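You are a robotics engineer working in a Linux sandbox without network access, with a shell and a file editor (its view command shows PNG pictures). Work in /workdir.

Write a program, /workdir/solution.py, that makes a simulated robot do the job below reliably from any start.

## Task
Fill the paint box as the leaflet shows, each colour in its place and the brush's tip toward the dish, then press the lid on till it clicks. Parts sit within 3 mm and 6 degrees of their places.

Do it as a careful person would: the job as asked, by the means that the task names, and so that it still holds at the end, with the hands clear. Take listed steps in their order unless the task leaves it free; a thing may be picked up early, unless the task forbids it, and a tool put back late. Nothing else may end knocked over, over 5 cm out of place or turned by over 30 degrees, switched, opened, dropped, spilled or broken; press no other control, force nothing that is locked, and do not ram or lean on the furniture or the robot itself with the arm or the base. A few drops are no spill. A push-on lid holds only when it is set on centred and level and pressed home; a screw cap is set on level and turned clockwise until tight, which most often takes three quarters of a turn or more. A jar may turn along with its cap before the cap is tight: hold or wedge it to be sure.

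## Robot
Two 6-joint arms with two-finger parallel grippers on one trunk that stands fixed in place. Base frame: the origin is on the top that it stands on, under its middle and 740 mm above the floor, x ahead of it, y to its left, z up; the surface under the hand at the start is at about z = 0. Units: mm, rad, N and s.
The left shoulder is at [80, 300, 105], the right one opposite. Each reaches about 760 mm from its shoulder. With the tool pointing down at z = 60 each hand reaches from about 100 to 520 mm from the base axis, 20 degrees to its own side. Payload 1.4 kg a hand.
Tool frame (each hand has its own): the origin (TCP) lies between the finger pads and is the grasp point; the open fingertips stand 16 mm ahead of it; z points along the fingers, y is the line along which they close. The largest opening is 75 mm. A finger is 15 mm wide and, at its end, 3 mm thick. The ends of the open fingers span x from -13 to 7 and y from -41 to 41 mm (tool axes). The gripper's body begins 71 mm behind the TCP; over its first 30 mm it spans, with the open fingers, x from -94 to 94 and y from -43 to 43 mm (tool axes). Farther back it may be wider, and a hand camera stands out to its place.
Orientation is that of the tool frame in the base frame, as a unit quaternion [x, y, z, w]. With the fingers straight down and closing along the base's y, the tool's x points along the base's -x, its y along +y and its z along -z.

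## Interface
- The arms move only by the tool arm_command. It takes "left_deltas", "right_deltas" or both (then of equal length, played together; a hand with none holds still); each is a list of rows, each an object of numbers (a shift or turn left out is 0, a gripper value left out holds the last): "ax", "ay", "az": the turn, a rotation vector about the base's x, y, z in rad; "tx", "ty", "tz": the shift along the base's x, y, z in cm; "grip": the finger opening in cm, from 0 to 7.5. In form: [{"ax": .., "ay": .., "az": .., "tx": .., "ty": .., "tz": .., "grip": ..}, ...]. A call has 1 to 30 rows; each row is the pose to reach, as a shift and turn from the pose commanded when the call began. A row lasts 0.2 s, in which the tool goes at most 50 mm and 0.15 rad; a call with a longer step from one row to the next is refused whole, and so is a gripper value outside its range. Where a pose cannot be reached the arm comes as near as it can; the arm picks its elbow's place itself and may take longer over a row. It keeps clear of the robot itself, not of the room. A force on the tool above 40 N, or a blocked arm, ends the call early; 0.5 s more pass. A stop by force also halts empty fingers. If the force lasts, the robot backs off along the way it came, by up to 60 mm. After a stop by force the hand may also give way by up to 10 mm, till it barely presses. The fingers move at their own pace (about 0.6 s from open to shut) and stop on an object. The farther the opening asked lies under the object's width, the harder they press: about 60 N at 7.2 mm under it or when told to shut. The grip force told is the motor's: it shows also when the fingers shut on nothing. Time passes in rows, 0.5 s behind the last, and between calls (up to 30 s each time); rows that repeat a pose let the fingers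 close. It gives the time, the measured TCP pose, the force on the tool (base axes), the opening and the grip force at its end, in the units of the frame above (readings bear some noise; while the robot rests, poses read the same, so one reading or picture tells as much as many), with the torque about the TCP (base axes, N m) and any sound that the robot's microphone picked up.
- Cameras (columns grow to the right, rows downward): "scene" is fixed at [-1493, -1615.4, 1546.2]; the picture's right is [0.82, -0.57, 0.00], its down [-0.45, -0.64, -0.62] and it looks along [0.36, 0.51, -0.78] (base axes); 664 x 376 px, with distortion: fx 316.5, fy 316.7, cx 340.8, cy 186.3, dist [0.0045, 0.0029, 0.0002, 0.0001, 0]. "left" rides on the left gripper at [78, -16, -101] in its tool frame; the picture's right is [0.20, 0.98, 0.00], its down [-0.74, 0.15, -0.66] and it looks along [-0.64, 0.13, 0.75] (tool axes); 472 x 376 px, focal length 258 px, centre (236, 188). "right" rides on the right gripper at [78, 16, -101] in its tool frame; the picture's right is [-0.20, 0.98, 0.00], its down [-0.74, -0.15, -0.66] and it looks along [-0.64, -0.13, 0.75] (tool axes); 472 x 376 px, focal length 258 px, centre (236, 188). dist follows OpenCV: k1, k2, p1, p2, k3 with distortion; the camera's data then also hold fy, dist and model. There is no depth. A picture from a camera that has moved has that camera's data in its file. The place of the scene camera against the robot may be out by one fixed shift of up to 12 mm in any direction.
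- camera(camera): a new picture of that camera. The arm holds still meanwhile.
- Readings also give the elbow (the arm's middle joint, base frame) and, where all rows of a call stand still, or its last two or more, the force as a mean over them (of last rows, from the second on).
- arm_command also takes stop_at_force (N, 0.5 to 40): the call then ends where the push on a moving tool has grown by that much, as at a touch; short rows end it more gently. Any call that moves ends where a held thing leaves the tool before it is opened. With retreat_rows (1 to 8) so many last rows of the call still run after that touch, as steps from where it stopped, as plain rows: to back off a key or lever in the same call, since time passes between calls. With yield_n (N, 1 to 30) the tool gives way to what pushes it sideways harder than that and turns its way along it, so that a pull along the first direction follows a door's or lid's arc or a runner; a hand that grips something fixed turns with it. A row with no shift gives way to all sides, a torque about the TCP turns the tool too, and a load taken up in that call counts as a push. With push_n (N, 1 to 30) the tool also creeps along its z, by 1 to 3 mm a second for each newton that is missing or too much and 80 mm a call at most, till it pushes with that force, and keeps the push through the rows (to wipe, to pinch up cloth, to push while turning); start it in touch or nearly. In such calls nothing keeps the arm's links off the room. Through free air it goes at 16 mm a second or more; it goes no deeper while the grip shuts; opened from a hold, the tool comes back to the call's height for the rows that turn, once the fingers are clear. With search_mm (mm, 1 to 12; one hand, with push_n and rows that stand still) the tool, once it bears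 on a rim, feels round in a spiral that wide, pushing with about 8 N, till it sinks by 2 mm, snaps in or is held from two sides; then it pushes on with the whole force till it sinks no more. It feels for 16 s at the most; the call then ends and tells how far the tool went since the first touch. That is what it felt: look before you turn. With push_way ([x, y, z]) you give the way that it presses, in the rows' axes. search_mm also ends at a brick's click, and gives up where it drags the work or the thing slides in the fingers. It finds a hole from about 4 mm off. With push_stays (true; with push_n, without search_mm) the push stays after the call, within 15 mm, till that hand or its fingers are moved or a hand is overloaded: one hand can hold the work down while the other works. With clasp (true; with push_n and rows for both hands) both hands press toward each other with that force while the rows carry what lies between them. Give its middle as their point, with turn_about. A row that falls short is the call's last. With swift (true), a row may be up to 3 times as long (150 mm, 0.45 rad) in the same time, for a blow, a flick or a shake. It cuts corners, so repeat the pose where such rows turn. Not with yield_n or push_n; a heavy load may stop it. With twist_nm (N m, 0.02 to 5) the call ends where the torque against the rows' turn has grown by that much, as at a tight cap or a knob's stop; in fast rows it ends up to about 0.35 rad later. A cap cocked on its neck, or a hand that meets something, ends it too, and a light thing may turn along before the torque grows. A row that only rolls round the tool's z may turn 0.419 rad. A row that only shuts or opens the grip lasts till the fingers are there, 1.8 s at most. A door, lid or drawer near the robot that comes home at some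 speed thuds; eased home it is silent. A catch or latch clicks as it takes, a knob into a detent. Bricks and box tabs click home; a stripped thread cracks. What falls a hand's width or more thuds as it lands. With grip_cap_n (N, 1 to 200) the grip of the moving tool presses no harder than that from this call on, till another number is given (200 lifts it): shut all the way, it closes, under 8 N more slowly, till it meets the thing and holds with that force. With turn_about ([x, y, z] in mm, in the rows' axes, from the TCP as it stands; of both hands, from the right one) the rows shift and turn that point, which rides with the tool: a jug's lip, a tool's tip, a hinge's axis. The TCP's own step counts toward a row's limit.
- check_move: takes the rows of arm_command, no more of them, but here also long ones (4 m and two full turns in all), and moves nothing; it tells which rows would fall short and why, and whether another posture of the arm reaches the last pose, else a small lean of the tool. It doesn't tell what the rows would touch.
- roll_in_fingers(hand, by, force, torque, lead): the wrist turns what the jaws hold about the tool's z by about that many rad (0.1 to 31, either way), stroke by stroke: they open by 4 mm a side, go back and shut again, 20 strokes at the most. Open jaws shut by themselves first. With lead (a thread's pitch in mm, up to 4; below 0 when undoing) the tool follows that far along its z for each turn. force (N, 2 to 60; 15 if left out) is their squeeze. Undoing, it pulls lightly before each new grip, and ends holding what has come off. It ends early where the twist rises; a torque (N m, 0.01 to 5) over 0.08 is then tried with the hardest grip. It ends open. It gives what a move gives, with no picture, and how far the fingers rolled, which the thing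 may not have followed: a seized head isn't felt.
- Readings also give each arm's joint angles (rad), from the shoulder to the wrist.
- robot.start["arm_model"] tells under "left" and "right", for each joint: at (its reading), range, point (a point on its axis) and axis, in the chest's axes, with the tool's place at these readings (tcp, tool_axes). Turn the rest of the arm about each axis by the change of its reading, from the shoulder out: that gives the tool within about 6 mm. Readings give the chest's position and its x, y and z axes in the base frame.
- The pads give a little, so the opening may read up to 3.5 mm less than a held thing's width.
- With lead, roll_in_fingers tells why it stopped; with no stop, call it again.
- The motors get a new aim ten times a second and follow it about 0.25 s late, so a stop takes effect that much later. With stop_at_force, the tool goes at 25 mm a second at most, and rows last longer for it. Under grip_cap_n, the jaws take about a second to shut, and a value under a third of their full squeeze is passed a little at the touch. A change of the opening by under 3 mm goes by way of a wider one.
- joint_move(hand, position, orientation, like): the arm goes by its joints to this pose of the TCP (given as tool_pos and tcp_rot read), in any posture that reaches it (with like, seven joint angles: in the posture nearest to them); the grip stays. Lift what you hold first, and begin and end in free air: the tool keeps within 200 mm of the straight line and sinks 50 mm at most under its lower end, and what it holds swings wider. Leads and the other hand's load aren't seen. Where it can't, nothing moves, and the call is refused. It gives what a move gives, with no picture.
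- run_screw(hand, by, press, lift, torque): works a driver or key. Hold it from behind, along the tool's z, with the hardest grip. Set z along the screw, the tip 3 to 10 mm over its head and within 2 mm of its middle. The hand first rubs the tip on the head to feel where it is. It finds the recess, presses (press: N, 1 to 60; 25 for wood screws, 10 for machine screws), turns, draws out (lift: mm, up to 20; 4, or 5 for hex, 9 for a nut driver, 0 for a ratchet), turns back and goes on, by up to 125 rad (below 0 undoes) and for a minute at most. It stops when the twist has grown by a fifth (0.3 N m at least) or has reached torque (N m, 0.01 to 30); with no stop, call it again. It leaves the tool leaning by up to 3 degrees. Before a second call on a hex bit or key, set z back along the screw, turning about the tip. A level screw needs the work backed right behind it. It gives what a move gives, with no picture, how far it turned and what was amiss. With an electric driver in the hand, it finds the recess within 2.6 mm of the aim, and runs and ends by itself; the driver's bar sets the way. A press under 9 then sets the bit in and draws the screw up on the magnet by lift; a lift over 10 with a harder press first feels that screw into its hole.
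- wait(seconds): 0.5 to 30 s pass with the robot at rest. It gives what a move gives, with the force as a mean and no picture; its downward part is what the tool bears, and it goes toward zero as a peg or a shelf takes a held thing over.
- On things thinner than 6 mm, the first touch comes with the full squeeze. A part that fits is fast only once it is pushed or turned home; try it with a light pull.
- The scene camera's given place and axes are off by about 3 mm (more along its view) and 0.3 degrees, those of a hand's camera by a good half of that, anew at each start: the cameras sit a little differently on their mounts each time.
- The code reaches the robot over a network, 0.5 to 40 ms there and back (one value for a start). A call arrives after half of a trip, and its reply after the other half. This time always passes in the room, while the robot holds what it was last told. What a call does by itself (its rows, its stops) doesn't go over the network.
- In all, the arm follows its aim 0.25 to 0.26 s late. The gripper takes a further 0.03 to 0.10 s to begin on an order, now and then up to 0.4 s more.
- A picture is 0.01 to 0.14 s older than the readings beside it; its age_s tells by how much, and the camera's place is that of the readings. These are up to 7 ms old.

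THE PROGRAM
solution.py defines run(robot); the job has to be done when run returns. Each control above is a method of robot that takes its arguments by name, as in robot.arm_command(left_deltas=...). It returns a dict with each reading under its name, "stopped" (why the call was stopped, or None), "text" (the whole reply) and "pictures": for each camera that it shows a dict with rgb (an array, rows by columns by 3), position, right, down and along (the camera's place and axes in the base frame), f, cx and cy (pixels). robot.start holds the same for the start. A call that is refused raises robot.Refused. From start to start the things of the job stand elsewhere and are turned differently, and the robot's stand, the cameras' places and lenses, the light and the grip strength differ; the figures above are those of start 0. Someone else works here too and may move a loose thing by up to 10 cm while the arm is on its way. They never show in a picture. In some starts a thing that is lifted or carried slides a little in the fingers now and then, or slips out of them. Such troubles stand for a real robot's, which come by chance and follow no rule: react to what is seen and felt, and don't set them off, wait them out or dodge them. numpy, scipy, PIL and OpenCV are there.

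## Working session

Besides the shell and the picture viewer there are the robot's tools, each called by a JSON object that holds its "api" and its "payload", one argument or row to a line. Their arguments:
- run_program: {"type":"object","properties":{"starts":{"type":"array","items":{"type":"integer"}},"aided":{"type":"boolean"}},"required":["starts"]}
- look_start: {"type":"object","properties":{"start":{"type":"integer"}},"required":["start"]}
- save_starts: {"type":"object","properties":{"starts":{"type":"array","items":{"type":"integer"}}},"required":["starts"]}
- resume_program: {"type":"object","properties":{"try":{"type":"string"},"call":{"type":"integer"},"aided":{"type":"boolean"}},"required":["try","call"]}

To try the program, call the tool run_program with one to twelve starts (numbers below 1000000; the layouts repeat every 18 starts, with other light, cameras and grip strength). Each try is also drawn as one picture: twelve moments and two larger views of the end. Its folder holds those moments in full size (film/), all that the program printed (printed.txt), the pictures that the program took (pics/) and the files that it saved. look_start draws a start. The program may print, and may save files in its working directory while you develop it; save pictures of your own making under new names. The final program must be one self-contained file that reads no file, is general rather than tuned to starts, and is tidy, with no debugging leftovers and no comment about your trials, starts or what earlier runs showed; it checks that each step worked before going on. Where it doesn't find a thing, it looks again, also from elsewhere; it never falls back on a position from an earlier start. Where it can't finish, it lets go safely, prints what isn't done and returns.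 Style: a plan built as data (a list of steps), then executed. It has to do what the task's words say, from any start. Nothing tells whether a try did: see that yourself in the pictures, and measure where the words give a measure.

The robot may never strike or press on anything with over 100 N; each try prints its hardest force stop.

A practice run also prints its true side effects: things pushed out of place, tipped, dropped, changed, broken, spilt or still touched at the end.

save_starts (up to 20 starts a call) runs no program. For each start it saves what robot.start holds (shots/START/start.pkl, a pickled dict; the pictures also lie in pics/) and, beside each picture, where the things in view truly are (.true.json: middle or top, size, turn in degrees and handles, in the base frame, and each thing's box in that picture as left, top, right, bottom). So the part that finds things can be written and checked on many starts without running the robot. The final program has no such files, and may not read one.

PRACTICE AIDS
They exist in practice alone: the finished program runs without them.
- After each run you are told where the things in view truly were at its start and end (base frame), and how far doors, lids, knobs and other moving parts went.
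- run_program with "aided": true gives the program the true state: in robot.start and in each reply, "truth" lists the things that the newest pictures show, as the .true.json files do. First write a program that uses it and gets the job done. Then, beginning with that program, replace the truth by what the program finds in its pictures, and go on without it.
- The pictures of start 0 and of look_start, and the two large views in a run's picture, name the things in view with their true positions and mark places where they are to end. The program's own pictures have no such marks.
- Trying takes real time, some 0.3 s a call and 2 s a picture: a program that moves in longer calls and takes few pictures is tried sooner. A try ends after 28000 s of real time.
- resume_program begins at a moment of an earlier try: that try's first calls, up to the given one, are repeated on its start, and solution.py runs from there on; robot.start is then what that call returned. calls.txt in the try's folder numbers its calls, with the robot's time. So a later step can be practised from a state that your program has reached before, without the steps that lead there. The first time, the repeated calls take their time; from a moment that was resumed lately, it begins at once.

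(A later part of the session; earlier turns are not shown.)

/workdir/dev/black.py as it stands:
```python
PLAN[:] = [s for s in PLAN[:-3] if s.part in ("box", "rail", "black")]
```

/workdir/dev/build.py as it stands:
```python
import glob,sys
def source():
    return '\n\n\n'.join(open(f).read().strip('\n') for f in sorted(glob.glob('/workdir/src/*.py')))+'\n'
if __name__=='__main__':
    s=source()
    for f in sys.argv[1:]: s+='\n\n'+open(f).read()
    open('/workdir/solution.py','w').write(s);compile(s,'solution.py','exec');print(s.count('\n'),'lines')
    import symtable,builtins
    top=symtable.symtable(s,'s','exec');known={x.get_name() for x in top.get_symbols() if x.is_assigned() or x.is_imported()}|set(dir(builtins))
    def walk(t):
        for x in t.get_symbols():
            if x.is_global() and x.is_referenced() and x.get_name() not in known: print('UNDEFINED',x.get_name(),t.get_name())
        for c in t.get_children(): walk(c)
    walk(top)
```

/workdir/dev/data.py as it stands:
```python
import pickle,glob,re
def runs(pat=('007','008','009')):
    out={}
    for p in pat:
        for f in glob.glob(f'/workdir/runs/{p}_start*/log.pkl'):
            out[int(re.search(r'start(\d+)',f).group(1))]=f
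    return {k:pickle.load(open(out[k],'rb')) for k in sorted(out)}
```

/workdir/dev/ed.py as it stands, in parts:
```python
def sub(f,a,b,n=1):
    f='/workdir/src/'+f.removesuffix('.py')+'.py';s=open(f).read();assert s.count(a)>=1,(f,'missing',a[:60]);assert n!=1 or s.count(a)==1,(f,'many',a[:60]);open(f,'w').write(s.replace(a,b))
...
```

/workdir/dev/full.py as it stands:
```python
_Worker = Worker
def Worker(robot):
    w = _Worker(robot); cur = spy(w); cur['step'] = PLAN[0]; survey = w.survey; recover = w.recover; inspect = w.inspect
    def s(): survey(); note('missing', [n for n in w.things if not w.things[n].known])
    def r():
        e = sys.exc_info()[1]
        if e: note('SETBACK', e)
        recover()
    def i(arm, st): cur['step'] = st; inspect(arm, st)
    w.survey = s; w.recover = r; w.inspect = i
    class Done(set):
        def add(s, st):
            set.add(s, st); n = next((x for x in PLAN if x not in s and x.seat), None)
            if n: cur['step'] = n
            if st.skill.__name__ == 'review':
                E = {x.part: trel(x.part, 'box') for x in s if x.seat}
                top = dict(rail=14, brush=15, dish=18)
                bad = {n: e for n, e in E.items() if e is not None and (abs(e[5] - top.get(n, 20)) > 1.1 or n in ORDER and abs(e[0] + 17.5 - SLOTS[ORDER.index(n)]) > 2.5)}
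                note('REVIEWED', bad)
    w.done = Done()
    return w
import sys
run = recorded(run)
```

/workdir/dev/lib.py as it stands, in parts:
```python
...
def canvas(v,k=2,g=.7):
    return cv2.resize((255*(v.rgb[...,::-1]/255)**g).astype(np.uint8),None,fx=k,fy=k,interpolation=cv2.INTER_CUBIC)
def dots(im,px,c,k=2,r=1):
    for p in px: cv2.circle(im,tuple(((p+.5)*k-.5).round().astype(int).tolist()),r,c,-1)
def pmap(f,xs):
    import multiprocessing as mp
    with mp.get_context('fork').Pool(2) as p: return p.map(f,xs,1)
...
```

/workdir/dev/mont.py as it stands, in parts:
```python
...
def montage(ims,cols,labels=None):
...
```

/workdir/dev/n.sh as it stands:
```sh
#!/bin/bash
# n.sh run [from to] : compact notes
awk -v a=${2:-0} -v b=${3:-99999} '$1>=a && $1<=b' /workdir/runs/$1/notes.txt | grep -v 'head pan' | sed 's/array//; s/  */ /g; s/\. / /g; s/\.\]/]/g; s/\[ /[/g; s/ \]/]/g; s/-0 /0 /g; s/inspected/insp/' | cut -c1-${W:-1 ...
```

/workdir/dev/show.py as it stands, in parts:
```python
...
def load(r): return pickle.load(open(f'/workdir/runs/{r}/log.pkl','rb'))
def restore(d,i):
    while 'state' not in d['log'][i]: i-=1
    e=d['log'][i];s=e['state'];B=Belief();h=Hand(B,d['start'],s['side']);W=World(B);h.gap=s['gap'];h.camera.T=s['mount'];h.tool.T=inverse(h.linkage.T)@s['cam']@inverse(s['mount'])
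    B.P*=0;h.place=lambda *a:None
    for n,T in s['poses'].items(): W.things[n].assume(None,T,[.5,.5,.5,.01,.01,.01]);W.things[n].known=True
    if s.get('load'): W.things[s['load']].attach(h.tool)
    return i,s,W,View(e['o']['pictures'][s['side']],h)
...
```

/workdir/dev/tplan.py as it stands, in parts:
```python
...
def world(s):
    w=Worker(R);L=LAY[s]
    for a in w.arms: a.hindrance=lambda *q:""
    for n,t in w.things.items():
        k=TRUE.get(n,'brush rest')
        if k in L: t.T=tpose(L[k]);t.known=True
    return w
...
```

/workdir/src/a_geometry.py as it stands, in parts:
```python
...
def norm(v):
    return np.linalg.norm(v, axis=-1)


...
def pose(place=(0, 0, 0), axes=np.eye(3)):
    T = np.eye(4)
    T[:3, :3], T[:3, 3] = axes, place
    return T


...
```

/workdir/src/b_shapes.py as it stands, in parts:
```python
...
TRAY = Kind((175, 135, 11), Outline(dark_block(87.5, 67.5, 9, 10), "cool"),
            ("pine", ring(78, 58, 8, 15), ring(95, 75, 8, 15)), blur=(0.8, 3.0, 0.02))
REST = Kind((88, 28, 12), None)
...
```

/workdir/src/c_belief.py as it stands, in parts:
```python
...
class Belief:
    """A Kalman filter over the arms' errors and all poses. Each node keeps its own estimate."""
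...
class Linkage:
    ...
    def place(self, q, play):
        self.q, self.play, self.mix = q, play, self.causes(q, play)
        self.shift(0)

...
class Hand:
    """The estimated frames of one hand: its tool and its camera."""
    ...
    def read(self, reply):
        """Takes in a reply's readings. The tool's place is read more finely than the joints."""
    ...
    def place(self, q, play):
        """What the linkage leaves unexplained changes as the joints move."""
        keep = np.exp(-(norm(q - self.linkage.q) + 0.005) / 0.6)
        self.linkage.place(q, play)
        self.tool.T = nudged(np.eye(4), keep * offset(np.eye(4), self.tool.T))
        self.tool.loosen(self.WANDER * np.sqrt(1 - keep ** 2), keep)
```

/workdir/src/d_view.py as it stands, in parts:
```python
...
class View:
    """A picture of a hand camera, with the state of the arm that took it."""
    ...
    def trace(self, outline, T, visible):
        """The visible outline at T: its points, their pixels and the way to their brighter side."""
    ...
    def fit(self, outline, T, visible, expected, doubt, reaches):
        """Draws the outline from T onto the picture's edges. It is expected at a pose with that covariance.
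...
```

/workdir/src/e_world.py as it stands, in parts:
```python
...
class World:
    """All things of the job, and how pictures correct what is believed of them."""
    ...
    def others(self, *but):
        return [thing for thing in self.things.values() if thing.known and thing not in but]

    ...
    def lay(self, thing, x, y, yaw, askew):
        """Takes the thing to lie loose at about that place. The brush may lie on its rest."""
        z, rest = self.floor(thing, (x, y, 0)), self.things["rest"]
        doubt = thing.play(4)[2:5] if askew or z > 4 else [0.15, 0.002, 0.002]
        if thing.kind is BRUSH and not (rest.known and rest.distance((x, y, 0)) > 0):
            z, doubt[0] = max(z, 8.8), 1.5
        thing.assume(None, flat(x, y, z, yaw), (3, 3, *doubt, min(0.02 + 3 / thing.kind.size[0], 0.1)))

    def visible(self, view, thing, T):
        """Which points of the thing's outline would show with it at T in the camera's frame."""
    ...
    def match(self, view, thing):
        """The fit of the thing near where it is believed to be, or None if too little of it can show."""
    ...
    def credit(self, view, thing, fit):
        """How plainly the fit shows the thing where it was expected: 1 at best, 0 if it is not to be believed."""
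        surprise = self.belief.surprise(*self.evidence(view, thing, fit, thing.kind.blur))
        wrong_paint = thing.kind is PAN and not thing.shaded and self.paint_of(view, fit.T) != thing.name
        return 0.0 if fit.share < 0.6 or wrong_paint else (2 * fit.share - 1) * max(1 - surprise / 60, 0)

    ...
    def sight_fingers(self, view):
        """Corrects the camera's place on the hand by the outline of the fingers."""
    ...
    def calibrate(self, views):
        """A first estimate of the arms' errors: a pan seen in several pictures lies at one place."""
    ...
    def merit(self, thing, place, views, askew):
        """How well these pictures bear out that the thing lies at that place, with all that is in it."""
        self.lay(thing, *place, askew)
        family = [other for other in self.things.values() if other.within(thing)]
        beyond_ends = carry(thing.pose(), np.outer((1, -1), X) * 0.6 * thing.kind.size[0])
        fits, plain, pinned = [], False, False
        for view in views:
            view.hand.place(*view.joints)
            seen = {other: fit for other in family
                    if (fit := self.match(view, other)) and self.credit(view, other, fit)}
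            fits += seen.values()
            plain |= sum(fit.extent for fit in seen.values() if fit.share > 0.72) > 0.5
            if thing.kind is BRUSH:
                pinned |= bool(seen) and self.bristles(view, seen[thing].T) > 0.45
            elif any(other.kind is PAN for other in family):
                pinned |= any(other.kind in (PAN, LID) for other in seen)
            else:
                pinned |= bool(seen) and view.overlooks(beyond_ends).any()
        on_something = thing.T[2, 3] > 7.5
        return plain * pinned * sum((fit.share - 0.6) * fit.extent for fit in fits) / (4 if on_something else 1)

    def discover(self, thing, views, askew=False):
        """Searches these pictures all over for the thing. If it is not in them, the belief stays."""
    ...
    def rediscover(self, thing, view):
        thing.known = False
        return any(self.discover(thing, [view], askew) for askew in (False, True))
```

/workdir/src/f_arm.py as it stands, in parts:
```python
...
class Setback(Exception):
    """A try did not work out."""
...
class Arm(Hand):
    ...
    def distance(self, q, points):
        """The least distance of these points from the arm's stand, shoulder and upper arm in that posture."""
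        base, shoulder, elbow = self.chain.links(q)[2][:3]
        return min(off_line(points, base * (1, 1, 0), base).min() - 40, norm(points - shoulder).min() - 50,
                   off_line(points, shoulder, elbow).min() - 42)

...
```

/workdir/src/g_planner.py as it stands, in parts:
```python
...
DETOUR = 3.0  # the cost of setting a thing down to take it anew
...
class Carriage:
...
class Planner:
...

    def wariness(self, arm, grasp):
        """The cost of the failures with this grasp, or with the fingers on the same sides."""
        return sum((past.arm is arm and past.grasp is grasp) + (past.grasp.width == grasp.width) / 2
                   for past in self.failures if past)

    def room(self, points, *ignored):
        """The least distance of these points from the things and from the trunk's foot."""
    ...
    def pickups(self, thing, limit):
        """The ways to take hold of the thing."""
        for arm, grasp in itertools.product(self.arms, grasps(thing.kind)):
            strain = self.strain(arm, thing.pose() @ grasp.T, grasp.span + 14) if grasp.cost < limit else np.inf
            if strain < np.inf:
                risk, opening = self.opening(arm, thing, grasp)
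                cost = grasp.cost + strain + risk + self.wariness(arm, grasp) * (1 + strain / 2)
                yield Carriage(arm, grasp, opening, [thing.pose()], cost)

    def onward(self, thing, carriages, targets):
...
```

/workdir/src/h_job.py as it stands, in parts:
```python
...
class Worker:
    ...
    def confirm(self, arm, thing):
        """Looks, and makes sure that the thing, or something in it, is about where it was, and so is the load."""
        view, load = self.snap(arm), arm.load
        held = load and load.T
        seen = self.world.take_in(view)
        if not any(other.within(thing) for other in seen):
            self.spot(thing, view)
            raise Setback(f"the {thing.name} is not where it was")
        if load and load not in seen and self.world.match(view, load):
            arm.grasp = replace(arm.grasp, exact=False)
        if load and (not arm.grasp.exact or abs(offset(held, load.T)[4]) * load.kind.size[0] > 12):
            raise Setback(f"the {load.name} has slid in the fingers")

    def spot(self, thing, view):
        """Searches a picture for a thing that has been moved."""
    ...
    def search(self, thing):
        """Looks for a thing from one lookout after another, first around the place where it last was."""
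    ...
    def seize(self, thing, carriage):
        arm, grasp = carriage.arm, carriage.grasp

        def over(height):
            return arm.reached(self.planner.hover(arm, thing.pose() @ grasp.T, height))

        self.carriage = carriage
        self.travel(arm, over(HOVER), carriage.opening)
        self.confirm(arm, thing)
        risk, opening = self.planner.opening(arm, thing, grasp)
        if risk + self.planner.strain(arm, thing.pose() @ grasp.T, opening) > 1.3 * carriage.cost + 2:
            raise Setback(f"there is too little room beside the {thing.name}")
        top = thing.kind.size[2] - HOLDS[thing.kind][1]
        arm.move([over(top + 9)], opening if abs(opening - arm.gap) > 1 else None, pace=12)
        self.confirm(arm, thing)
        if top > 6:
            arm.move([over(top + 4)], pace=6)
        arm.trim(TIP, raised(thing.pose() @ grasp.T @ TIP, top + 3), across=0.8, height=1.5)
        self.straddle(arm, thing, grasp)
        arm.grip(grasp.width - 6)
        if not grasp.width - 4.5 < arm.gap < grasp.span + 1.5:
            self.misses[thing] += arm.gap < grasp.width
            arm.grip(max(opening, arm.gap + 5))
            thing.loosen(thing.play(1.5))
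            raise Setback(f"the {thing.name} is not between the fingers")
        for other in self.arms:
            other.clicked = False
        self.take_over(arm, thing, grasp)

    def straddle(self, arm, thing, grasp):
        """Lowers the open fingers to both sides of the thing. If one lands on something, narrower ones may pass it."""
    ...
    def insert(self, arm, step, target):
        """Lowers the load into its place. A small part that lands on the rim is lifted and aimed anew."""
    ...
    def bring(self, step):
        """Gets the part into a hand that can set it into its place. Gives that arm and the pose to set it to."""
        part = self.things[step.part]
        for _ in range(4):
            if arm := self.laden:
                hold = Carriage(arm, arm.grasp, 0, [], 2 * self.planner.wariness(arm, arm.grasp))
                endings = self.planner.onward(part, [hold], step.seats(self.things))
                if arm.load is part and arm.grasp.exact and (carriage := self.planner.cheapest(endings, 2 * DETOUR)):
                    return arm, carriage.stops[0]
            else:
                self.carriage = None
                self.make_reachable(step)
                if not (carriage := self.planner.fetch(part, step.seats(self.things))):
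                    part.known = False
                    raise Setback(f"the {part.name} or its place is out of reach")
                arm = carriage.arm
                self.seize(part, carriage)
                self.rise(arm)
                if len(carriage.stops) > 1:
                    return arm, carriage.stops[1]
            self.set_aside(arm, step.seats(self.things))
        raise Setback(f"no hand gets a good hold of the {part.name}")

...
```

```bash
cd /workdir && cat > dev/surv.py <<'E'
# surv.py: replays the survey of logged runs with the current sources
import sys;sys.path.insert(0,'/workdir/dev')
from lib import *
class Stop(Exception): pass
def surveyed(run,hook=None):
    d=pickle.load(open(f'/workdir/runs/{run}/log.pkl','rb'))
    B=Belief();H={s:Hand(B,d['start'],s) for s in('left','right')};W=World(B)
    for s in H: W.sight_fingers(View(d['start']['pictures'][s],H[s]))
    V=[]
    for i,e in enumerate(d['log']):
        if e['name']=='arm_command':
            for s in H:
                if s+'_deltas' in e['kw']: H[s].read(e['o'])
        if e['name']=='camera':
            s=e['kw']['camera'];V.append(View(e['o']['pictures'][s],H[s]))
            if len(V)%9==0: W.sight_fingers(V[-9])
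            if len(V)==18: break
    W.calibrate(V)
    if hook: hook(W,V)
    for t in W.things.values():
        if t.kind is not REST: W.discover(t,V)
    return d,W,V,H
E
cat > /tmp/t2.py <<'E'
import sys;sys.path.insert(0,'/workdir/dev')
from surv import *
ims=[];lab=[]
def hook(W,V):
    mer=W.merit
    def f(t,place,*a):
        m=mer(t,place,*a)
        if t.kind is TRAY:
            print(t.name,np.round(place,2),m)
            for i,v in enumerate(V):
                v.hand.place(*v.joints);fit=W.match(v,t)
                if fit:
                    print('   ',i,round(fit.share,2),round(fit.extent,2),round(W.credit(v,t,fit),2))
                    if t.name=='other tray' and abs(place[1]-500)<40:
                        im=canvas(v,2);vis=W.visible(v,t,fit.T);dots(im,v.trace(t.outline,fit.T,vis)[1],(0,255,0),2,1);ims.append(im);lab.append(str(i))
        return m
    W.merit=f
d,W,V,H=surveyed(sys.argv[1],hook)
cv2.imwrite('/tmp/a.png',montage(ims[:4],2,lab))
E
python3 /tmp/t2.py 039_start1023; sed -n '/class Hand/,$p' src/c_belief.py
```

```text
one tray [190.   500.     1.85] 0.0
    16 1.0 0.21 0.99
    17 1.0 0.5 0.97
one tray [268.   -31.     1.85] 3.2485245901639344
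    1 1.0 0.37 0.93
    2 1.0 0.98 0.95
    3 1.0 0.84 0.98
    4 1.0 0.66 0.98
    5 1.0 0.84 0.98
    6 1.0 0.97 0.98
    11 1.0 0.66 0.97
    12 0.96 0.92 0.89
    13 1.0 0.73 0.97
    14 1.0 0.97 0.99
    15 1.0 0.28 0.97
one tray [214.  407.    1.8] 0.0
    9 0.03 0.25 0.0
    16 0.07 0.34 0.0
    17 0.12 0.58 0.0
one tray [172.   599.     1.71] 0.0
    17 0.13 0.73 0.0
other tray [190.   500.     1.85] 0.0
    16 1.0 0.21 0.98
    17 1.0 0.5 0.97
other tray [247.   59.    1.8] 0.0
    3 0.26 0.51 0.0
    4 0.15 0.49 0.0
    5 0.21 0.43 0.0
    10 0.11 0.37 0.0
    11 0.2 0.48 0.0
    12 0.25 0.26 0.0
    14 0.24 0.31 0.0
    15 0.14 0.6 0.0
other tray [172.   599.     1.71] 0.0
    17 0.15 0.73 0.0
other tray [ 295.   -115.      1.85] 0.0
    0 0.0 0.25 0.0
    1 0.12 0.43 0.0
    2 0.36 0.78 0.0
    5 0.17 0.66 0.0
    6 0.15 1.0 0.0
    12 0.12 0.52 0.0
    13 0.12 0.59 0.0
    14 0.41 0.3 0.0
class Hand:
    """The estimated frames of one hand: its tool and its camera."""

    MOUNT = pose((77.5, -16.1, -100.8), rot((-0.5996, -0.4881, 1.3036)))
    WANDER = np.array([0.8, 0.8, 0.8, 0.004, 0.004, 0.004])

    def __init__(self, belief, start, side):
        self.side, self.sign = side, 1 if side == "left" else -1
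        self.chain = Chain(start, side)
        self.linkage = Linkage(belief, self.chain)
        self.tool = Frame(belief, self.linkage, np.eye(4), self.WANDER)
        mount = np.diag([1, self.sign, 1, 1]) @ self.MOUNT @ np.diag([self.sign, 1, 1, 1])
        self.camera = Frame(belief, self.tool, mount, [1.7, 1.7, 2.5, 0.003, 0.003, 0.003])
        self.gap, self.load = start[side + "_finger_gap"], None

    def read(self, reply):
        """Takes in a reply's readings. The tool's place is read more finely than the joints."""
        q = np.array(reply[self.side + "_joint angles"])[JOINTS]
        told = pose(reply[self.side + "_tool_pos"], Rotation.from_quat(reply[self.side + "_tcp_rot"]).as_matrix())
        T, steps = self.chain.reach(q)
        weighed = steps.T / np.array([0.08, 0.08, 0.08, 8e-4, 8e-4, 8e-4]) ** 2
        q = q + np.linalg.solve(weighed @ steps + np.eye(6) / 7e-4 ** 2, weighed @ offset(T, told))
        self.gap = reply[self.side + "_finger_gap"]
        self.place(q, np.clip(self.linkage.play + (q - self.linkage.q) / Linkage.PLAY, -1, 1))

    def place(self, q, play):
        """What the linkage leaves unexplained changes as the joints move."""
        keep = np.exp(-(norm(q - self.linkage.q) + 0.005) / 0.6)
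        self.linkage.place(q, play)
        self.tool.T = nudged(np.eye(4), keep * offset(np.eye(4), self.tool.T))
        self.tool.loosen(self.WANDER * np.sqrt(1 - keep ** 2), keep)
```

```bash
cd /workdir && cat dev/ed.py && cat > /tmp/e.py <<'E'
import sys;sys.path.insert(0,'/workdir/dev')
from ed import *
sub('e_world','''        fits, plain, pinned = [], False, False
''','''        fits, plain, pinned, enough = [], False, False, 0.3 if thing.kind is TRAY else 0.5
''')
sub('e_world','if fit.share > 0.72) > 0.5','if fit.share > 0.72) > enough')
sub('e_world','''        return any(self.discover(thing, [view], askew) for askew in (False, True))
''','''        return any(self.discover(thing, [view], askew) for askew in (False, True))

    def mind_trays(self, view):
        """Searches the picture for a tray that has not been found yet, or that is not where it was."""
        for tray in [thing for thing in self.things.values() if thing.kind is TRAY]:
            if not tray.known or (fit := self.match(view, tray)) and not self.credit(view, tray, fit):
                self.discover(tray, [view])
''')
sub('g_planner','''
    def wariness(self, arm, grasp):
        """The cost of the failures with this grasp, or with the fingers on the same sides."""
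        return sum((past.arm is arm and past.grasp is grasp) + (past.grasp.width == grasp.width) / 2
                   for past in self.failures if past)
''','''        self.fumbles = deque(maxlen=4)  # the widths of the grasps tried in vain since a thing was last taken

    def wariness(self, arm, grasp):
        """The cost of the failures with this grasp."""
        return sum(past.arm is arm and past.grasp is grasp for past in self.failures if past)
''')
sub('g_planner','''        """The ways to take hold of the thing."""
''','''        """The ways to take hold of the thing. Two fumbles on the same sides outweigh a detour."""
''')
sub('g_planner','''                yield Carriage(arm, grasp, opening, [thing.pose()], cost)
''','''                cost += 0.6 * DETOUR * self.fumbles.count(grasp.width)
                yield Carriage(arm, grasp, opening, [thing.pose()], cost)
''')
sub('h_job','''            raise Setback(f"the {load.name} has slid in the fingers")
''','''            raise Setback(f"the {load.name} has slid in the fingers")
        return view
''')
sub('h_job','''        self.confirm(arm, thing)
        risk, opening''','''        self.world.mind_trays(self.confirm(arm, thing))
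        risk, opening''')
sub('h_job','''        self.straddle(arm, thing, grasp)
''','''        self.planner.fumbles.append(grasp.width)
        self.straddle(arm, thing, grasp)
''')
sub('h_job','''        for other in self.arms:
            other.clicked = False
''','''        self.planner.fumbles.clear()
        for other in self.arms:
            other.clicked = False
''')
sub('h_job','[], 2 * self.planner.wariness(arm, arm.grasp))','[], DETOUR * self.planner.wariness(arm, arm.grasp))')
E
python3 /tmp/e.py && cat > /tmp/t3.py <<'E'
import sys;sys.path.insert(0,'/workdir/dev')
from show import *
import glob,re
L=pickle.load(open('/workdir/dev/lay.pkl','rb'))
def one(r):
    d=load(r);s=int(re.search(r'start(\d+)',r)[1]);out=[];n=0;t0=time.time()
    cams=[i for i,e in enumerate(d['log']) if e['name']=='camera']
    for a,i in zip(cams,cams[1:]):
        e=d['log'][i]
        if 'seize' in e['who'] and 'confirm' in e['who'] and not ('seize' in d['log'][a]['who'] and 'confirm' in d['log'][a]['who']) and 'state' in e:
            n+=1
            _,S,W,v=restore(d,i);T=[t for t in W.things.values() if t.kind is TRAY];P=[t.pose() if t.known else None for t in T]
            W.mind_trays(v)
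            for t,p in zip(T,P):
                if t.known and (p is None or norm((t.pose()-p)[:2,3])>1): out.append(f'{i}:CHANGED {None if p is None else p[:2,3].round()}->{t.pose()[:2,3].round()}')
            # forget the nearer tray
            _,S,W,v=restore(d,i);part=W.things[S['need'][0]];T=[t for t in W.others() if t.kind is TRAY]
            t=min(T,key=lambda t:t.distance(part.pose()[:3,3]));dist=t.distance(part.pose()[:3,3]);p=t.pose();t.known=False
            W.mind_trays(v)
            if t.known:
                e=norm((t.pose()-p)[:2,3])
                out.append('+' if e<5 else f'{i}:WRONG d{dist:.0f} now{t.distance(part.pose()[:3,3]):.0f} e{e:.0f}')
            elif abs(dist)<30: out.append(f'{i}:miss d{dist:.0f}')
    print(r,n,f'{time.time()-t0:.0f}s',' '.join(out),flush=True)
pmap(one,sys.argv[1:])
E
python3 /tmp/t3.py 039_start1023 039_start87 035_start100 035_start162 035_start74 035_start78 035_start86 029_start58 029_start59 029_start61 029_start62 029_start63 029_start67 028_start55 028_start57 028_start70 026_start53 026_start47 025_start48
```

```text
def sub(f,a,b,n=1):
    f='/workdir/src/'+f.removesuffix('.py')+'.py';s=open(f).read();assert s.count(a)>=1,(f,'missing',a[:60]);assert n!=1 or s.count(a)==1,(f,'many',a[:60]);open(f,'w').write(s.replace(a,b))
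def cut(f,a,z,b):
    """replace from the start of a up to (not including) z; z=None: to the end"""
    f='/workdir/src/'+f.removesuffix('.py')+'.py';s=open(f).read();assert s.count(a)==1,(f,s.count(a),a[:60]);i=s.index(a);j=len(s) if z is None else s.index(z,i+1);open(f,'w').write(s[:i]+b+s[j:])
def app(f,b): open('/workdir/src/'+f,'a').write(b)
039_start87 3 2s +
035_start100 16 8s + + + + +
035_start162 3 1s 
035_start74 10 5s 114:WRONG d57 now51 e8 + 195:WRONG d108 now109 e6 + + +
035_start78 17 9s + + + + + + +
035_start86 19 9s + + + + 518:WRONG d59 now61 e7 613:WRONG d17 now17 e25 707:WRONG d80 now80 e29 762:WRONG d116 now116 e30 +
039_start1023 26 37s 137:CHANGED None->[165. 519.] 137:WRONG d543 now8 e559 157:CHANGED None->[168. 522.] 157:WRONG d545 now9 e561 176:CHANGED None->[167. 524.] 176:WRONG d548 now9 e564 196:CHANGED None->[167. 527.] 196:WRONG d550 now9 e566 214:CHANGED None->[160. 528.] 214:WRONG d552 now9 e569 232:CHANGED None->[164. 531.] 232:WRONG d554 now9 e571 254:CHANGED None->[163. 533.] 254:WRONG d556 now9 e573 272:CHANGED None->[164. 532.] 272:WRONG d562 now16 e572 291:CHANGED None->[162. 541.] 291:WRONG d565 now9 e582 309:CHANGED None->[163. 539.] 309:WRONG d567 now14 e579 327:CHANGED None->[184. 533.] 327:WRONG d570 now7 e569 350:CHANGED None->[157. 550.] 350:WRONG d573 now8 e591 371:CHANGED None->[156. 552.] 371:WRONG d576 now9 e593 390:CHANGED None->[157. 555.] 390:WRONG d581 now11 e596 411:CHANGED None->[179. 546.] 411:WRONG d585 now9 e583 436:CHANGED None->[177. 549.] 436:WRONG d588 now7 e587 456:CHANGED None->[179. 553.] 456:WRONG d591 now8 e590 475:CHANGED None->[180. 556.] 475:WRONG d595 now9 e593 494:CHANGED None->[174. 558.] 494:WRONG d598 now8 e596 512:CHANGED None->[174. 562.] 512:WRONG d601 now7 e600 532:CHANGED None->[169. 563.]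 532:WRONG d603 now9 e602 550:CHANGED None->[177. 569.] 550:WRONG d607 now8 e606 569:CHANGED None->[172. 570.] 569:WRONG d609 now7 e608 588:CHANGED None->[173. 572.] 588:WRONG d611 now8 e610
029_start58 16 8s 241:WRONG d219 now225 e8 271:WRONG d63 now60 e29 376:WRONG d191 now200 e10 404:WRONG d60 now58 e29 497:WRONG d-18 now-21 e8 623:WRONG d45 now48 e30 +
029_start59 16 8s + + + + + 628:WRONG d65 now66 e29
029_start61 18 9s + + 224:WRONG d95 now97 e6 + 394:miss d13 670:WRONG d106 now108 e5
029_start62 15 7s 131:WRONG d70 now68 e24 + + 430:miss d-19 + 553:WRONG d149 now140 e14 663:WRONG d79 now79 e10 +
029_start63 14 7s + + + + + +
029_start67 16 8s + + 259:WRONG d15 now12 e22 287:WRONG d44 now10 e34 + + + + 681:WRONG d60 now61 e25 +
028_start55 15 7s 126:WRONG d81 now77 e26 176:WRONG d95 now63 e25 + + + + + +
028_start57 19 9s + + 374:WRONG d29 now23 e7 + + 594:miss d29 + +
028_start70 15 7s 121:WRONG d161 now152 e23 + 254:WRONG d38 now36 e31 + + + + 653:WRONG d90 now89 e5 +
026_start53 15 8s + + + + + + 757:WRONG d74 now75 e27 +
026_start47 17 8s 170:WRONG d62 now64 e32 + 347:WRONG d118 now120 e5 + +
025_start48 23 12s 139:WRONG d18 now13 e5 182:WRONG d131 now132 e9 + + 367:miss d27 534:miss d24 629:miss d17 657:WRONG d54 now51 e28 +
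```

```bash
cd /workdir && python3 /tmp/t2.py 039_start1023 | grep tray; timeout 550 python3 dev/dry.py 15 | tail -20; cat > dev/notray.py <<'E'
_d = World.discover
World.discover = lambda s, t, *a: t.name != 'other tray' and _d(s, t, *a)
E
python3 dev/build.py dev/rec.py dev/full.py dev/black.py dev/notray.py
```

```text
one tray [190.   500.     1.85] 0.28524590163934427
one tray [268.   -31.     1.85] 3.2485245901639344
one tray [214.  407.    1.8] 0.0
one tray [172.   599.     1.71] 0.0
other tray [190.   500.     1.85] 0.28524590163934427
other tray [247.   59.    1.8] 0.0
other tray [172.   599.     1.71] 0.0
other tray [ 295.   -115.      1.85] 0.0
The paint box is filled and its lid has clicked shut.
15 274 calls 25 s
2087 lines
```

{"api": "run_program", "payload": {
  "starts": [1023,87],
  "aided": true
}}

```text
start 1023: the program ran to its end; ended at 379 s after 307 calls; force stops 0; side effects: none; picture: runs/040_start1023/film.png
truly, at the start (base frame, mm): paint box middle [310.0, 226.0, 5.0], turned -88.0 degrees; pan rail middle [379.0, 260.0, 4.0], turned -90.0 degrees; blue paint pan middle [406.0, 350.0, 6.0], turned 160.0 degrees; teal paint pan middle [424.0, 523.0, 6.0], turned 173.0 degrees; black paint pan middle [177.0, 600.0, 6.0], turned -166.0 degrees; mixing dish middle [462.0, -57.0, 6.0], turned 157.0 degrees; paint brush middle [473.0, 410.0, 13.0], turned -82.0 degrees; paint box lid middle [450.0, 185.0, 10.0], turned -97.0 degrees; brush rest middle [470.0, 432.0, 6.0], turned -82.0 degrees; paint box leaflet middle [617.0, 198.0, 133.0], turned -89.0 degrees; grey paint pan middle [226.0, 457.0, 10.0], turned -68.0 degrees; paint pan tray middle [187.0, 499.0, 6.0], turned -75.0 degrees; paint pan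 tray middle [272.0, -26.0, 6.0], turned -71.0 degrees
truly, at the end (base frame, mm): paint box middle [309.0, 226.0, 5.0], turned -88.0 degrees; pan rail middle [315.0, 244.0, 10.0], turned -88.0 degrees; purple paint pan middle [301.0, 25.0, 10.0], turned -71.0 degrees; blue paint pan middle [406.0, 350.0, 6.0], turned 160.0 degrees; brown paint pan middle [393.0, -5.0, 6.0], turned 34.0 degrees; black paint pan middle [318.0, 159.0, 15.0], turned 92.0 degrees; mixing dish middle [462.0, -57.0, 6.0], turned 157.0 degrees; paint brush middle [473.0, 410.0, 13.0], turned -82.0 degrees; paint box lid middle [450.0, 185.0, 10.0], turned -97.0 degrees; grey paint pan middle [223.0, 465.0, 10.0], turned -63.0 degrees; paint pan tray middle [184.0, 508.0, 6.0], turned -75.0 degrees; brush rest middle [470.0, 432.0, 6.0], turned -82.0 degrees; paint pan tray middle [272.0, -26.0, 6.0], turned -71.0 degrees
The paint box is filled and its lid has clicked shut.
calls 307 pics 67 cpu 31

start 87: the program ran to its end; ended at 290 s after 240 calls; force stops 0; side effects: none; picture: runs/040_start87/film.png
truly, at the start (base frame, mm): paint box middle [310.0, 226.0, 5.0], turned -88.0 degrees; pan rail middle [379.0, 260.0, 4.0], turned -90.0 degrees; blue paint pan middle [406.0, 350.0, 6.0], turned 160.0 degrees; teal paint pan middle [424.0, 523.0, 6.0], turned 173.0 degrees; paint brush middle [473.0, 410.0, 13.0], turned -82.0 degrees; paint box lid middle [450.0, 185.0, 10.0], turned -97.0 degrees; brush rest middle [470.0, 432.0, 6.0], turned -82.0 degrees; paint box leaflet middle [617.0, 198.0, 133.0], turned -89.0 degrees; paint pan tray middle [187.0, 499.0, 6.0], turned -75.0 degrees; paint pan tray middle [272.0, -26.0, 6.0], turned -71.0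 degrees
truly, at the end (base frame, mm): paint box middle [308.0, 226.0, 5.0], turned -88.0 degrees; pan rail middle [315.0, 244.0, 10.0], turned -88.0 degrees; pink paint pan middle [241.0, 164.0, 6.0], turned 4.0 degrees; purple paint pan middle [301.0, 25.0, 10.0], turned -71.0 degrees; blue paint pan middle [406.0, 350.0, 6.0], turned 160.0 degrees; brown paint pan middle [393.0, -5.0, 6.0], turned 34.0 degrees; black paint pan middle [318.0, 158.0, 15.0], turned 92.0 degrees; mixing dish middle [462.0, -57.0, 6.0], turned 157.0 degrees; paint brush middle [473.0, 410.0, 13.0], turned -82.0 degrees; paint box lid middle [450.0, 185.0, 10.0], turned -97.0 degrees; paint pan tray middle [187.0, 499.0, 6.0], turned -75.0 degrees; brush rest middle [470.0, 432.0, 6.0], turned -82.0 degrees; paint pan tray middle [272.0, -26.0, 6.0], turned -71.0 degrees
The paint box is filled and its lid has clicked shut.
calls 240 pics 50 cpu 22
```

```bash
cd /workdir && tail -n +7 runs/040_start1023/notes.txt | cut -c1-160; echo; tail -n +7 runs/040_start87/notes.txt | cut -c1-160
```

```text
120 pick black left direct cost 0.0 grasp 0.0 19 35.0 [183. 601.   0.]
131 SETBACK the black is not between the fingers
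139 pick black left direct cost 2.5 grasp 0.7 19 35.0 [184. 600.   0.]
149 SETBACK the black is not between the fingers
155 pick black left RELAY cost 0.0 grasp 0.0 16 32.0 [182. 602.   1.]
178 aside [188. 549.   0.]
183 pick black left direct cost 0.0 grasp 0.0 19 35.0 [188. 549.   0.]
215   aimed BRB [-0.5 -1.1  7.4 -0.8  0.9  0.1]
217   down BR- [0.9 0.6 0.9 0.2 0.1 0.1] F 4.3 [64.3  6.8 13.   1.   1.  25. ]
225   inspected BRB (6.6, array([-1.6, -0.7,  4.5, -1.2, 13.4,  0.1])) [66.3  6.7  9.   2.  22.  25. ]
225 SETBACK the black does not lie flat in its place
230 pick black left RELAY cost 0.0 grasp 0.0 16 32.0 [320. 157.  14.]
252 aside [248. 104.  -0.]
257 pick black left direct cost 0.7 grasp 0.7 19 35.0 [248. 104.  -0.]
289   aimed BRB [-0.9 -0.8  6.6 -0.9  0.6  0. ]
293   down BR- [ 0.2  0.4  0.2  0.1 -0.2  0.1] F 5.3 [67.3  6.7  9.   0.   1.  20. ]
301   inspected BRB (0.6, array([-0. , -0.4,  0.5, -0.5, -0.3,  0.1])) [67.3  6.7  9.   0.   0.  20. ]

122 pick black left direct cost 0.0 grasp 0.0 19 35.0 [184. 601.   0.]
125 SETBACK the black is not where it was
127 searching black
135 search black True [220. 670.   0.] [210.0, 669.0, 6.0]
140 pick black left direct cost 0.7 grasp 0.7 19 35.0 [220. 670.   0.]
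173   aimed BRB [ 0.5  0.7  6.7  1.4 -0.4 -0. ]
176   down BR- [-0.3 -0.5  2.3  0.5  0.1 -0.1] F 7.0 [66.3  6.7 13.   1.   2.  25. ]
208   aimed BRB [-0.5  0.7  6.9  1.6  0.5 -0.1]
211   down BR- [-1.3 -0.4  2.4  0.8  1.1 -0.1] F 6.5 [65.3  6.7 13.   1.   2.  25. ]
223   aimed BRB [ 1.4  0.9  7.1  1.6  0.2 -0.1]
226   down BR- [ 1.2 -0.4 -0.2  0.4  0.9 -0.1] F 2.0 [67.3  6.7 10.   1.   2.  22. ]
234   inspected BRB (0.7, array([ 0.7, -0.4,  0.5, -0.5, -0.4, -0.1])) [68.3  7.6  9.   0.   0.  20. ]
```

```bash
cd /workdir && cat src/f_arm.py; head -20 solution.py; cat dev/sum.sh
```

```text
# ---------------------------------------------------------------- moving an arm

TIP = pose(Z * 14.5)  # the end of the fingers in the tool frame
TOUCH = 4.0  # a force under the tool that friction does not explain
PARK = np.array([-0.6, -0.3, 2.0, 1.4, 1.57, 0.0])  # the posture of the arm that is not at work


class Setback(Exception):
    """A try did not work out."""


class Defeat(Exception):
    """The job cannot be finished."""


def drawn_in(q):
    """A posture high over the table that faces the same way."""
    return np.r_[np.clip(q[0], -2, 1.0), -0.1, 1.8, 1.35, 1.57, q[5]]


class Arm(Hand):
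    """Moves are planned in joint readings. Friction keeps each joint behind its command, so the command leads."""

    def __init__(self, robot, belief, side):
        super().__init__(belief, robot.start, side)
        self.robot, self.command, self.reply = robot, self.chain.zero, robot.start
        self.other, self.grasp, self.clicked = None, None, False
        self.friction = 1e-3 * np.array([[8, 19, 17, 13, 11, 12], [5, 14, 16, 12, 12, 12]])  # backward, forward
        self.stuck = np.zeros(6)
        self.adrift = False  # whether the robot's commanded pose is in doubt

    @property
    def q(self):
        return self.linkage.q

    @property
    def parked(self):
        return abs(self.q - PARK).max() < 0.15

    @property
    def bearing(self):
        """The force with which the tool bears on what is under it."""
        return self.reply[self.side + "_wrist_force"][2]

    def joints_for(self, T, near=None, margin=0.03):
        """The readings at which the tool truly is at T, or None."""
        if near is None:
            wrist = carry(T, (-45, 0, -165)) - self.chain.points[0]
            turn = np.arctan2(wrist[1], wrist[0])
            roll = wrap(yaw_of(T[:3, :3] @ DOWN) - turn)
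            if abs(roll) > 2.4 or norm(wrist) > 620:
                return None
            near = np.array([-self.sign * turn, 0.2, 1.7, 1.2, 1.57, self.sign * roll])
        true = q = self.chain.solve(T @ inverse(self.tool.T), near, -0.2)
        if true is None:
            return None
        for _ in range(2):
            q = true - self.linkage.causes(q, np.sign(q - self.q)) @ self.linkage.errors
        return q if (q > self.chain.low + margin).all() and (q < self.chain.high - margin).all() else None

    def tool_at(self, q):
        """About where the tool truly is at these readings."""
        return self.chain.reach(q + self.linkage.mix @ self.linkage.errors)[0]

    def would_see(self, q, points):
        """From 0 to 1: how well the camera would show each point in that posture."""
        x, y, z = (seen := carry(inverse(self.tool_at(q) @ self.camera.T), points)).T
        shown, camera = (abs(x) < 0.8 * z) & (y > -0.62 * z) & (y < 0.5 * abs(x) - 0.15 * z), self.camera.pose()
        if self.load:
            shown &= ~self.load.hides(camera[:3, 3], carry(camera, seen))
        return shown * np.clip((500 - norm(seen)) / 200, 0, 1)

    def distance(self, q, points):
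        """The least distance of these points from the arm's stand, shoulder and upper arm in that posture."""
        base, shoulder, elbow = self.chain.links(q)[2][:3]
        return min(off_line(points, base * (1, 1, 0), base).min() - 40, norm(points - shoulder).min() - 50,
                   off_line(points, shoulder, elbow).min() - 42)

    def reached(self, q):
        if q is None:
            raise Setback(f"the {self.side} arm does not reach there")
        return q

    def rows(self, commands):
        origin, turn, rows = self.chain.reach(self.command)[0], 0 * Z, []
        for q in commands:
            T = self.chain.reach(q)[0]
            short = rotvec(T[:3, :3] @ origin[:3, :3].T)
            turn = min(short, short - 2 * np.pi * unit(short), key=lambda vector: norm(vector - turn))
            rows.append(dict(zip(("tx", "ty", "tz", "ax", "ay", "az"), np.r_[(T - origin)[:3, 3] / 10, turn].tolist())))
        return rows

    def hindrance(self, commands):
        """What the robot has against these joint commands, of which those at the ends are checked most closely."""
        checked = np.unique(np.round((1 - np.cos(np.linspace(0, np.pi, 30))) / 2 * (len(commands) - 1))).astype(int)
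        rows = self.rows(np.clip(commands, self.chain.low + 0.002, self.chain.high - 0.002)[checked])
        try:
            return self.robot.check_move(**{self.side + "_deltas": rows})["text"].partition("fall short")[2]
        except self.robot.Refused as refusal:
            return str(refusal)

    def can_work(self, *postures):
        """Whether the arm can come down through these postures, once the other arm is out of the way."""
        if any(q is None for q in postures):
            return False
        beyond = postures[-1] + (0, 0.015, 0.012, 0.008, 0, 0)
        hindrance = self.hindrance([*np.linspace(drawn_in(self.q), drawn_in(postures[0]), 6), *postures, beyond])
        return not hindrance or "other arm" in hindrance and not self.other.parked

    def play(self, commands, opening=None):
        """Sends joint commands as rows. False if the robot cut the call short."""
        commands = np.clip(commands, self.chain.low + 0.002, self.chain.high - 0.002)
        for i in range(0, len(commands), 30):
            rows = self.rows(commands[i:i + 30])
            if opening is not None and i == 0:
                rows[0]["grip"] = float(np.clip(opening, 0, 75)) / 10
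            try:
                self.reply = self.robot.arm_command(**{self.side + "_deltas": rows})
            except self.robot.Refused:
                return False
            self.read(self.reply)
            text = self.reply["text"]
            self.clicked |= any(sound in text.partition("heard")[2] for sound in ("snap", "click"))
            if self.reply["stopped"] or "out of reach" in text or "now the measured" in text:
                self.hold_here()
                return False
            self.command = commands[i:i + 30][-1]
        return True

    def hold_here(self):
        """Makes the present posture the commanded one, from which the next rows count."""
        T, self.command, self.adrift = self.chain.reach(self.q)[0], self.q, False
        if "now the measured" not in self.reply["text"]:
            try:
                self.robot.joint_move(hand=self.side, position=T[:3, 3].tolist(), like=np.insert(self.q, 2, 0).tolist(),
                                      orientation=Rotation.from_matrix(T[:3, :3]).as_quat().tolist())
            except self.robot.Refused:
                self.adrift = True

    def grip(self, opening):
        self.play([self.command] * 3, opening)

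    def lead(self, q, way):
        """How far the command has to lie ahead of joints that go that way (each from -1 to 1)."""
        lead = np.where(way > 0, self.friction[1], self.friction[0])
        lead[1] += 0.016 * (norm(self.chain.reach(q)[0][:2, 3] - self.chain.points[0, :2]) - 260) / 300
        return lead * way

    def commands(self, postures, pace=30.0):
        """The commands that take the arm through these postures, pace mm a row at most."""
        commands, q = [self.idle()], self.q
        for goal in postures:
            way = np.clip((goal - q) / 0.003, -1, 1)
            path = [self.chain.reach(between)[0] for between in np.linspace(q, goal, 5)]
            steps = np.array([offset(a, b) for a, b in zip(path, path[1:])])
            count = int(4 * max(norm(steps[:, :3]).max() / pace, norm(steps[:, 3:]).max() / 0.12)) + 1
            commands += [between + self.lead(between, way) for between in np.linspace(q, goal, count + 1)]
            q = goal
        return commands

    def move(self, postures, opening=None, pace=30.0, rest=2):
        """Goes through these postures. From the very edge of its reach, the arm has to set off without the lead."""
        before, commands = self.q, self.commands(postures, pace)
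        commands += commands[-1:] * rest
        went = self.play(commands, opening)
        if not went and "out of reach" in self.reply["text"] and abs(self.q - before).max() < 0.02:
            went = self.play([self.q + commands[2] - commands[1], *commands[2:]], opening)
        if not went:
            raise Setback(f"the {self.side} arm was stopped on its way")
        if self.adrift:
            self.hold_here()

    def nudge(self, change):
        """Moves joints by a little, and learns their friction from where they end."""
        before, way = self.q, np.sign(change)
        goal = before + change + (way - self.linkage.play) * Linkage.PLAY * abs(way) * (1, 0, 0, 1, 1, 1)
        self.stuck *= np.sign(self.stuck) == way
        lead = self.lead(goal, way)
        command = np.where(way, goal + lead + self.stuck, self.idle())
        if not self.play([(self.command + command) / 2] + [command] * 3):
            raise Setback(f"the {self.side} arm was stopped on its way")
        if self.bearing > 11:
            raise Setback(f"the {self.side} hand came down on something")
        moved = (self.q - before) * way > np.minimum(0.0015, abs(goal - before) / 2)
        self.stuck = np.where(moved, 0, np.clip(self.stuck + 0.002 * way, -0.012, 0.012))
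        shortfall = moved * np.clip((command - self.q - lead) * way, -0.004, 0.004)
        self.friction = np.clip(self.friction + 0.4 * shortfall * [way < 0, way > 0], 0.003, 0.03)

    def glide(self, T, opening=None, pace=15.0, rest=2):
        """Takes the tool straight to T."""
        start, postures = self.tool.pose(), [self.q]
        step = offset(start, T)
        for share in np.linspace(0, 1, int(norm(step[:3]) / 30) + 2)[1:]:
            postures.append(self.reached(self.joints_for(nudged(start, step * share), postures[-1], 0)))
        self.move(postures[1:], opening, pace, rest)

    def poised(self, T, height):
        """The tool's pose that high over T, tilted so that the shoulder and the wrist alone can take it down to T."""
        steps = self.chain.reach(self.reached(self.joints_for(T, self.q, 0)))[1][:, [1, 3, 4]]
        return nudged(T, steps @ np.linalg.solve(steps[:3], T[2, :3] * height))

    def miss(self, point, goal):
        """From a frame on the tool to its goal: the shift and turn, and how each joint acts on them, in base axes."""
        now = self.tool.pose() @ point
        axes = block_diag(now[:3, :3], now[:3, :3])
        return axes @ offset(now, goal), axes @ adjoint(inverse(self.tool.T @ point)) @ self.linkage.steps

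    def aim(self, point, goal):
        """The change of the wrist and one big joint that takes a frame on the tool to its goal, and their effects.

        That joint is the shoulder, except right by the arm's stand, where the shoulder hardly lowers the tool.
        """
        miss, steps = self.miss(point, goal)
        change, joints = np.zeros(6), [1 if steps[2, 1] < -65 else 2, 3, 4, 5]
        change[joints] = np.linalg.solve(steps[np.ix_([0, 1, 2, 5], joints)], miss[[0, 1, 2, 5]])
        return change, steps

    def trim(self, point, goal, above=0.0, across=0.5, height=1.0, turn=0.01):
        """Brings a frame on the tool to where the shoulder alone would lower it by above onto its goal.

        The wrist does the fine work, since the big joints move in jerks. The longer it hunts, the less is asked of it.
        """
        for slack in np.maximum(np.arange(12) / 3, 1):
            change, steps = self.aim(point, goal)
            change[1] += above / steps[2, 1]
            effects = abs(steps * change) / slack
            matters = (norm(effects[:2].T) > across) | (effects[5] > turn)
            matters[1] = effects[2, 1] > height
            if not matters.any() or self.bearing > TOUCH and steps[2] @ change < 0:
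                break
            self.nudge(np.clip(change, -0.05, 0.05) * matters)

    def lower(self, depth):
        """Goes down by the shoulder alone, which keeps the aim: that far, or till the tool bears on something."""
        down = np.eye(6)[1] / -self.miss(TIP, np.eye(4))[1][2, 1]
        before, free = self.q, self.bearing
        start = np.where(down, self.q + self.lead(self.q, np.sign(down * depth)), self.idle())
        commands = np.linspace(start, start + down * depth, 5)
        for _ in range(3):
            went = self.play([*commands, commands[-1]])
            left = depth - (self.q - before)[1] / down[1]
            if not went or left < 1 or self.bearing - free > TOUCH:
                break
            commands = [self.command + down * min(left, 3)] * 2

    def press(self, force):
        """Presses straight down, ever harder, till there is a click or that force is reached; then eases off."""
        T, commands = self.chain.reach(self.command)[0], [self.command]
        for depth in range(8, 70, 4):
            commands.append(self.reached(self.chain.solve(pose(-Z * depth) @ T, commands[-1])))
            if not self.play(commands[-1:] * 4):
                return
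            if self.clicked or self.bearing > force:
                break
        self.play(np.linspace(commands[-1], commands[0], 6))

    def idle(self):
        """A command under which no joint moves."""
        return self.q + np.clip(self.command - self.q, -self.friction[0] / 2, self.friction[1] / 2)
import itertools
from collections import Counter, defaultdict, deque
from contextlib import suppress
from dataclasses import dataclass, replace
from functools import cache, cached_property

import cv2
import numpy as np
from scipy.linalg import block_diag
from scipy.spatial.transform import Rotation

# ---------------------------------------------------------------- geometry (mm, rad)

X, Y, Z = np.eye(3)
DOWN = np.diag([-1.0, 1.0, -1.0])
AREA = np.array([(-20, -520), (720, 780)])  # the corners of the part of the table that is searched


def norm(v):
    return np.linalg.norm(v, axis=-1)
#!/bin/bash
# sum.sh NNN : setbacks etc. of all starts of a run
for r in /workdir/runs/$1_start*; do r=$(basename $r); echo "== $r pecks $(grep -c aimed /workdir/runs/$r/notes.txt) relays $(grep -c RELAY /workdir/runs/$r/notes.txt)"; W=${W:-120} /workdir/dev/n.sh $r | awk '/SETBACK/{if(p ~ /insp|down/)print p} /SETBACK|REVIEWED|REPLY|REFUSED|Error|search |missing \[./{print} {p=$0}' | sed 's/SETBACK the/!/; s/does not lie flat in its place/notflat/; s/is not where it was/gone/'; done
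```

```bash
cd /workdir && cat runs/0[2-4]*/notes.txt | grep REPLY | sed -E 's/^[0-9]+ //; s/[-0-9.]+/N/g' | cut -c1-170 | sort | uniq -c | sort -rn | head -30; grep -H Stopped runs/02[4-9]*/printed.txt runs/03*/printed.txt | cut -c1-130
```

```text
    489 REPLY None ['head pan, tilt: [N, N]']
     49 REPLY None ['heard: snap']
     44 REPLY None ['right hand out of reach, approached as far as the arm can: row N (row N: the arm would meet the other arm; short by N mm and N rad)']
     19 REPLY None ["left hand out of reach, approached as far as the arm can: row N (row N: the arm would meet the robot's body; short by N mm and N rad)"]
      8 REPLY None ['the left upper arm leant on something, up to N N']
      6 REPLY stopped in row N (left hand): the held thing left the tool; the commanded pose is now the measured one ['stopped in row N (left hand): the held thing left the tool;
      6 REPLY None ["right hand out of reach, approached as far as the arm can: row N (row N: the arm would meet the robot's body; short by N mm and N rad)"]
      3 REPLY stopped in row N (left hand): the force on the tool passed its limit at N N (the readings are from after the stop); the commanded pose is now the measured one ['sto
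      1 REPLY stopped in row N (right hand): the held thing left the tool; the commanded pose is now the measured one ['stopped in row N (right hand): the held thing left the too
      1 REPLY None ['the left forearm leant on something, up to N N']
      1 REPLY None ['right hand out of reach, approached as far as the arm can: row N (row N: joint N at its end (N is at the shoulder); short by N mm and N rad)']
      1 REPLY None ['left hand out of reach, approached as far as the arm can: row N (row N: joint N, N at its end (N is at the shoulder); short by N mm and N rad)']
      1 REPLY None ["left hand out of reach, approached as far as the arm can: row N (row N: the arm can't take that pose from this posture; short by N mm and N rad)"]
runs/024_start43/printed.txt:Stopped, as the purple is nowhere to be seen. Not done: put in purple, review box, put in lid, press 
runs/025_start53/printed.txt:Stopped, as the purple does not lie flat in its place. Not done: put in purple, put in blue, put in t
runs/030_start1008/printed.txt:Stopped, as no arm reaches the yellow. Not done: put in yellow, put in orange, put in red, put in p
runs/032_start1008/printed.txt:Stopped, as the right arm was stopped on its way. Not done: put in yellow.
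runs/032_start108/printed.txt:Stopped, as no arm reaches the yellow. Not done: put in yellow.
runs/032_start126/printed.txt:Stopped, as no arm reaches the yellow. Not done: put in yellow.
runs/032_start144/printed.txt:Stopped, as no arm reaches the yellow. Not done: put in yellow.
runs/032_start72/printed.txt:Stopped, as no arm reaches the yellow. Not done: put in yellow.
runs/032_start90/printed.txt:Stopped, as the right arm was stopped on its way. Not done: put in yellow.
runs/035_start162/printed.txt:Stopped, as the right arm was stopped on its way. Not done: put in yellow, put in orange, put in red
runs/035_start74/printed.txt:Stopped, as the blue or its place is out of reach. Not done: put in blue, put in teal, put in green, 
runs/038_start1023/printed.txt:Stopped, as the black is not between the fingers. Not done: put in black, put in brush, put in dish
runs/039_start1023/printed.txt:Stopped, as the black is not between the fingers. Not done: put in black.
```

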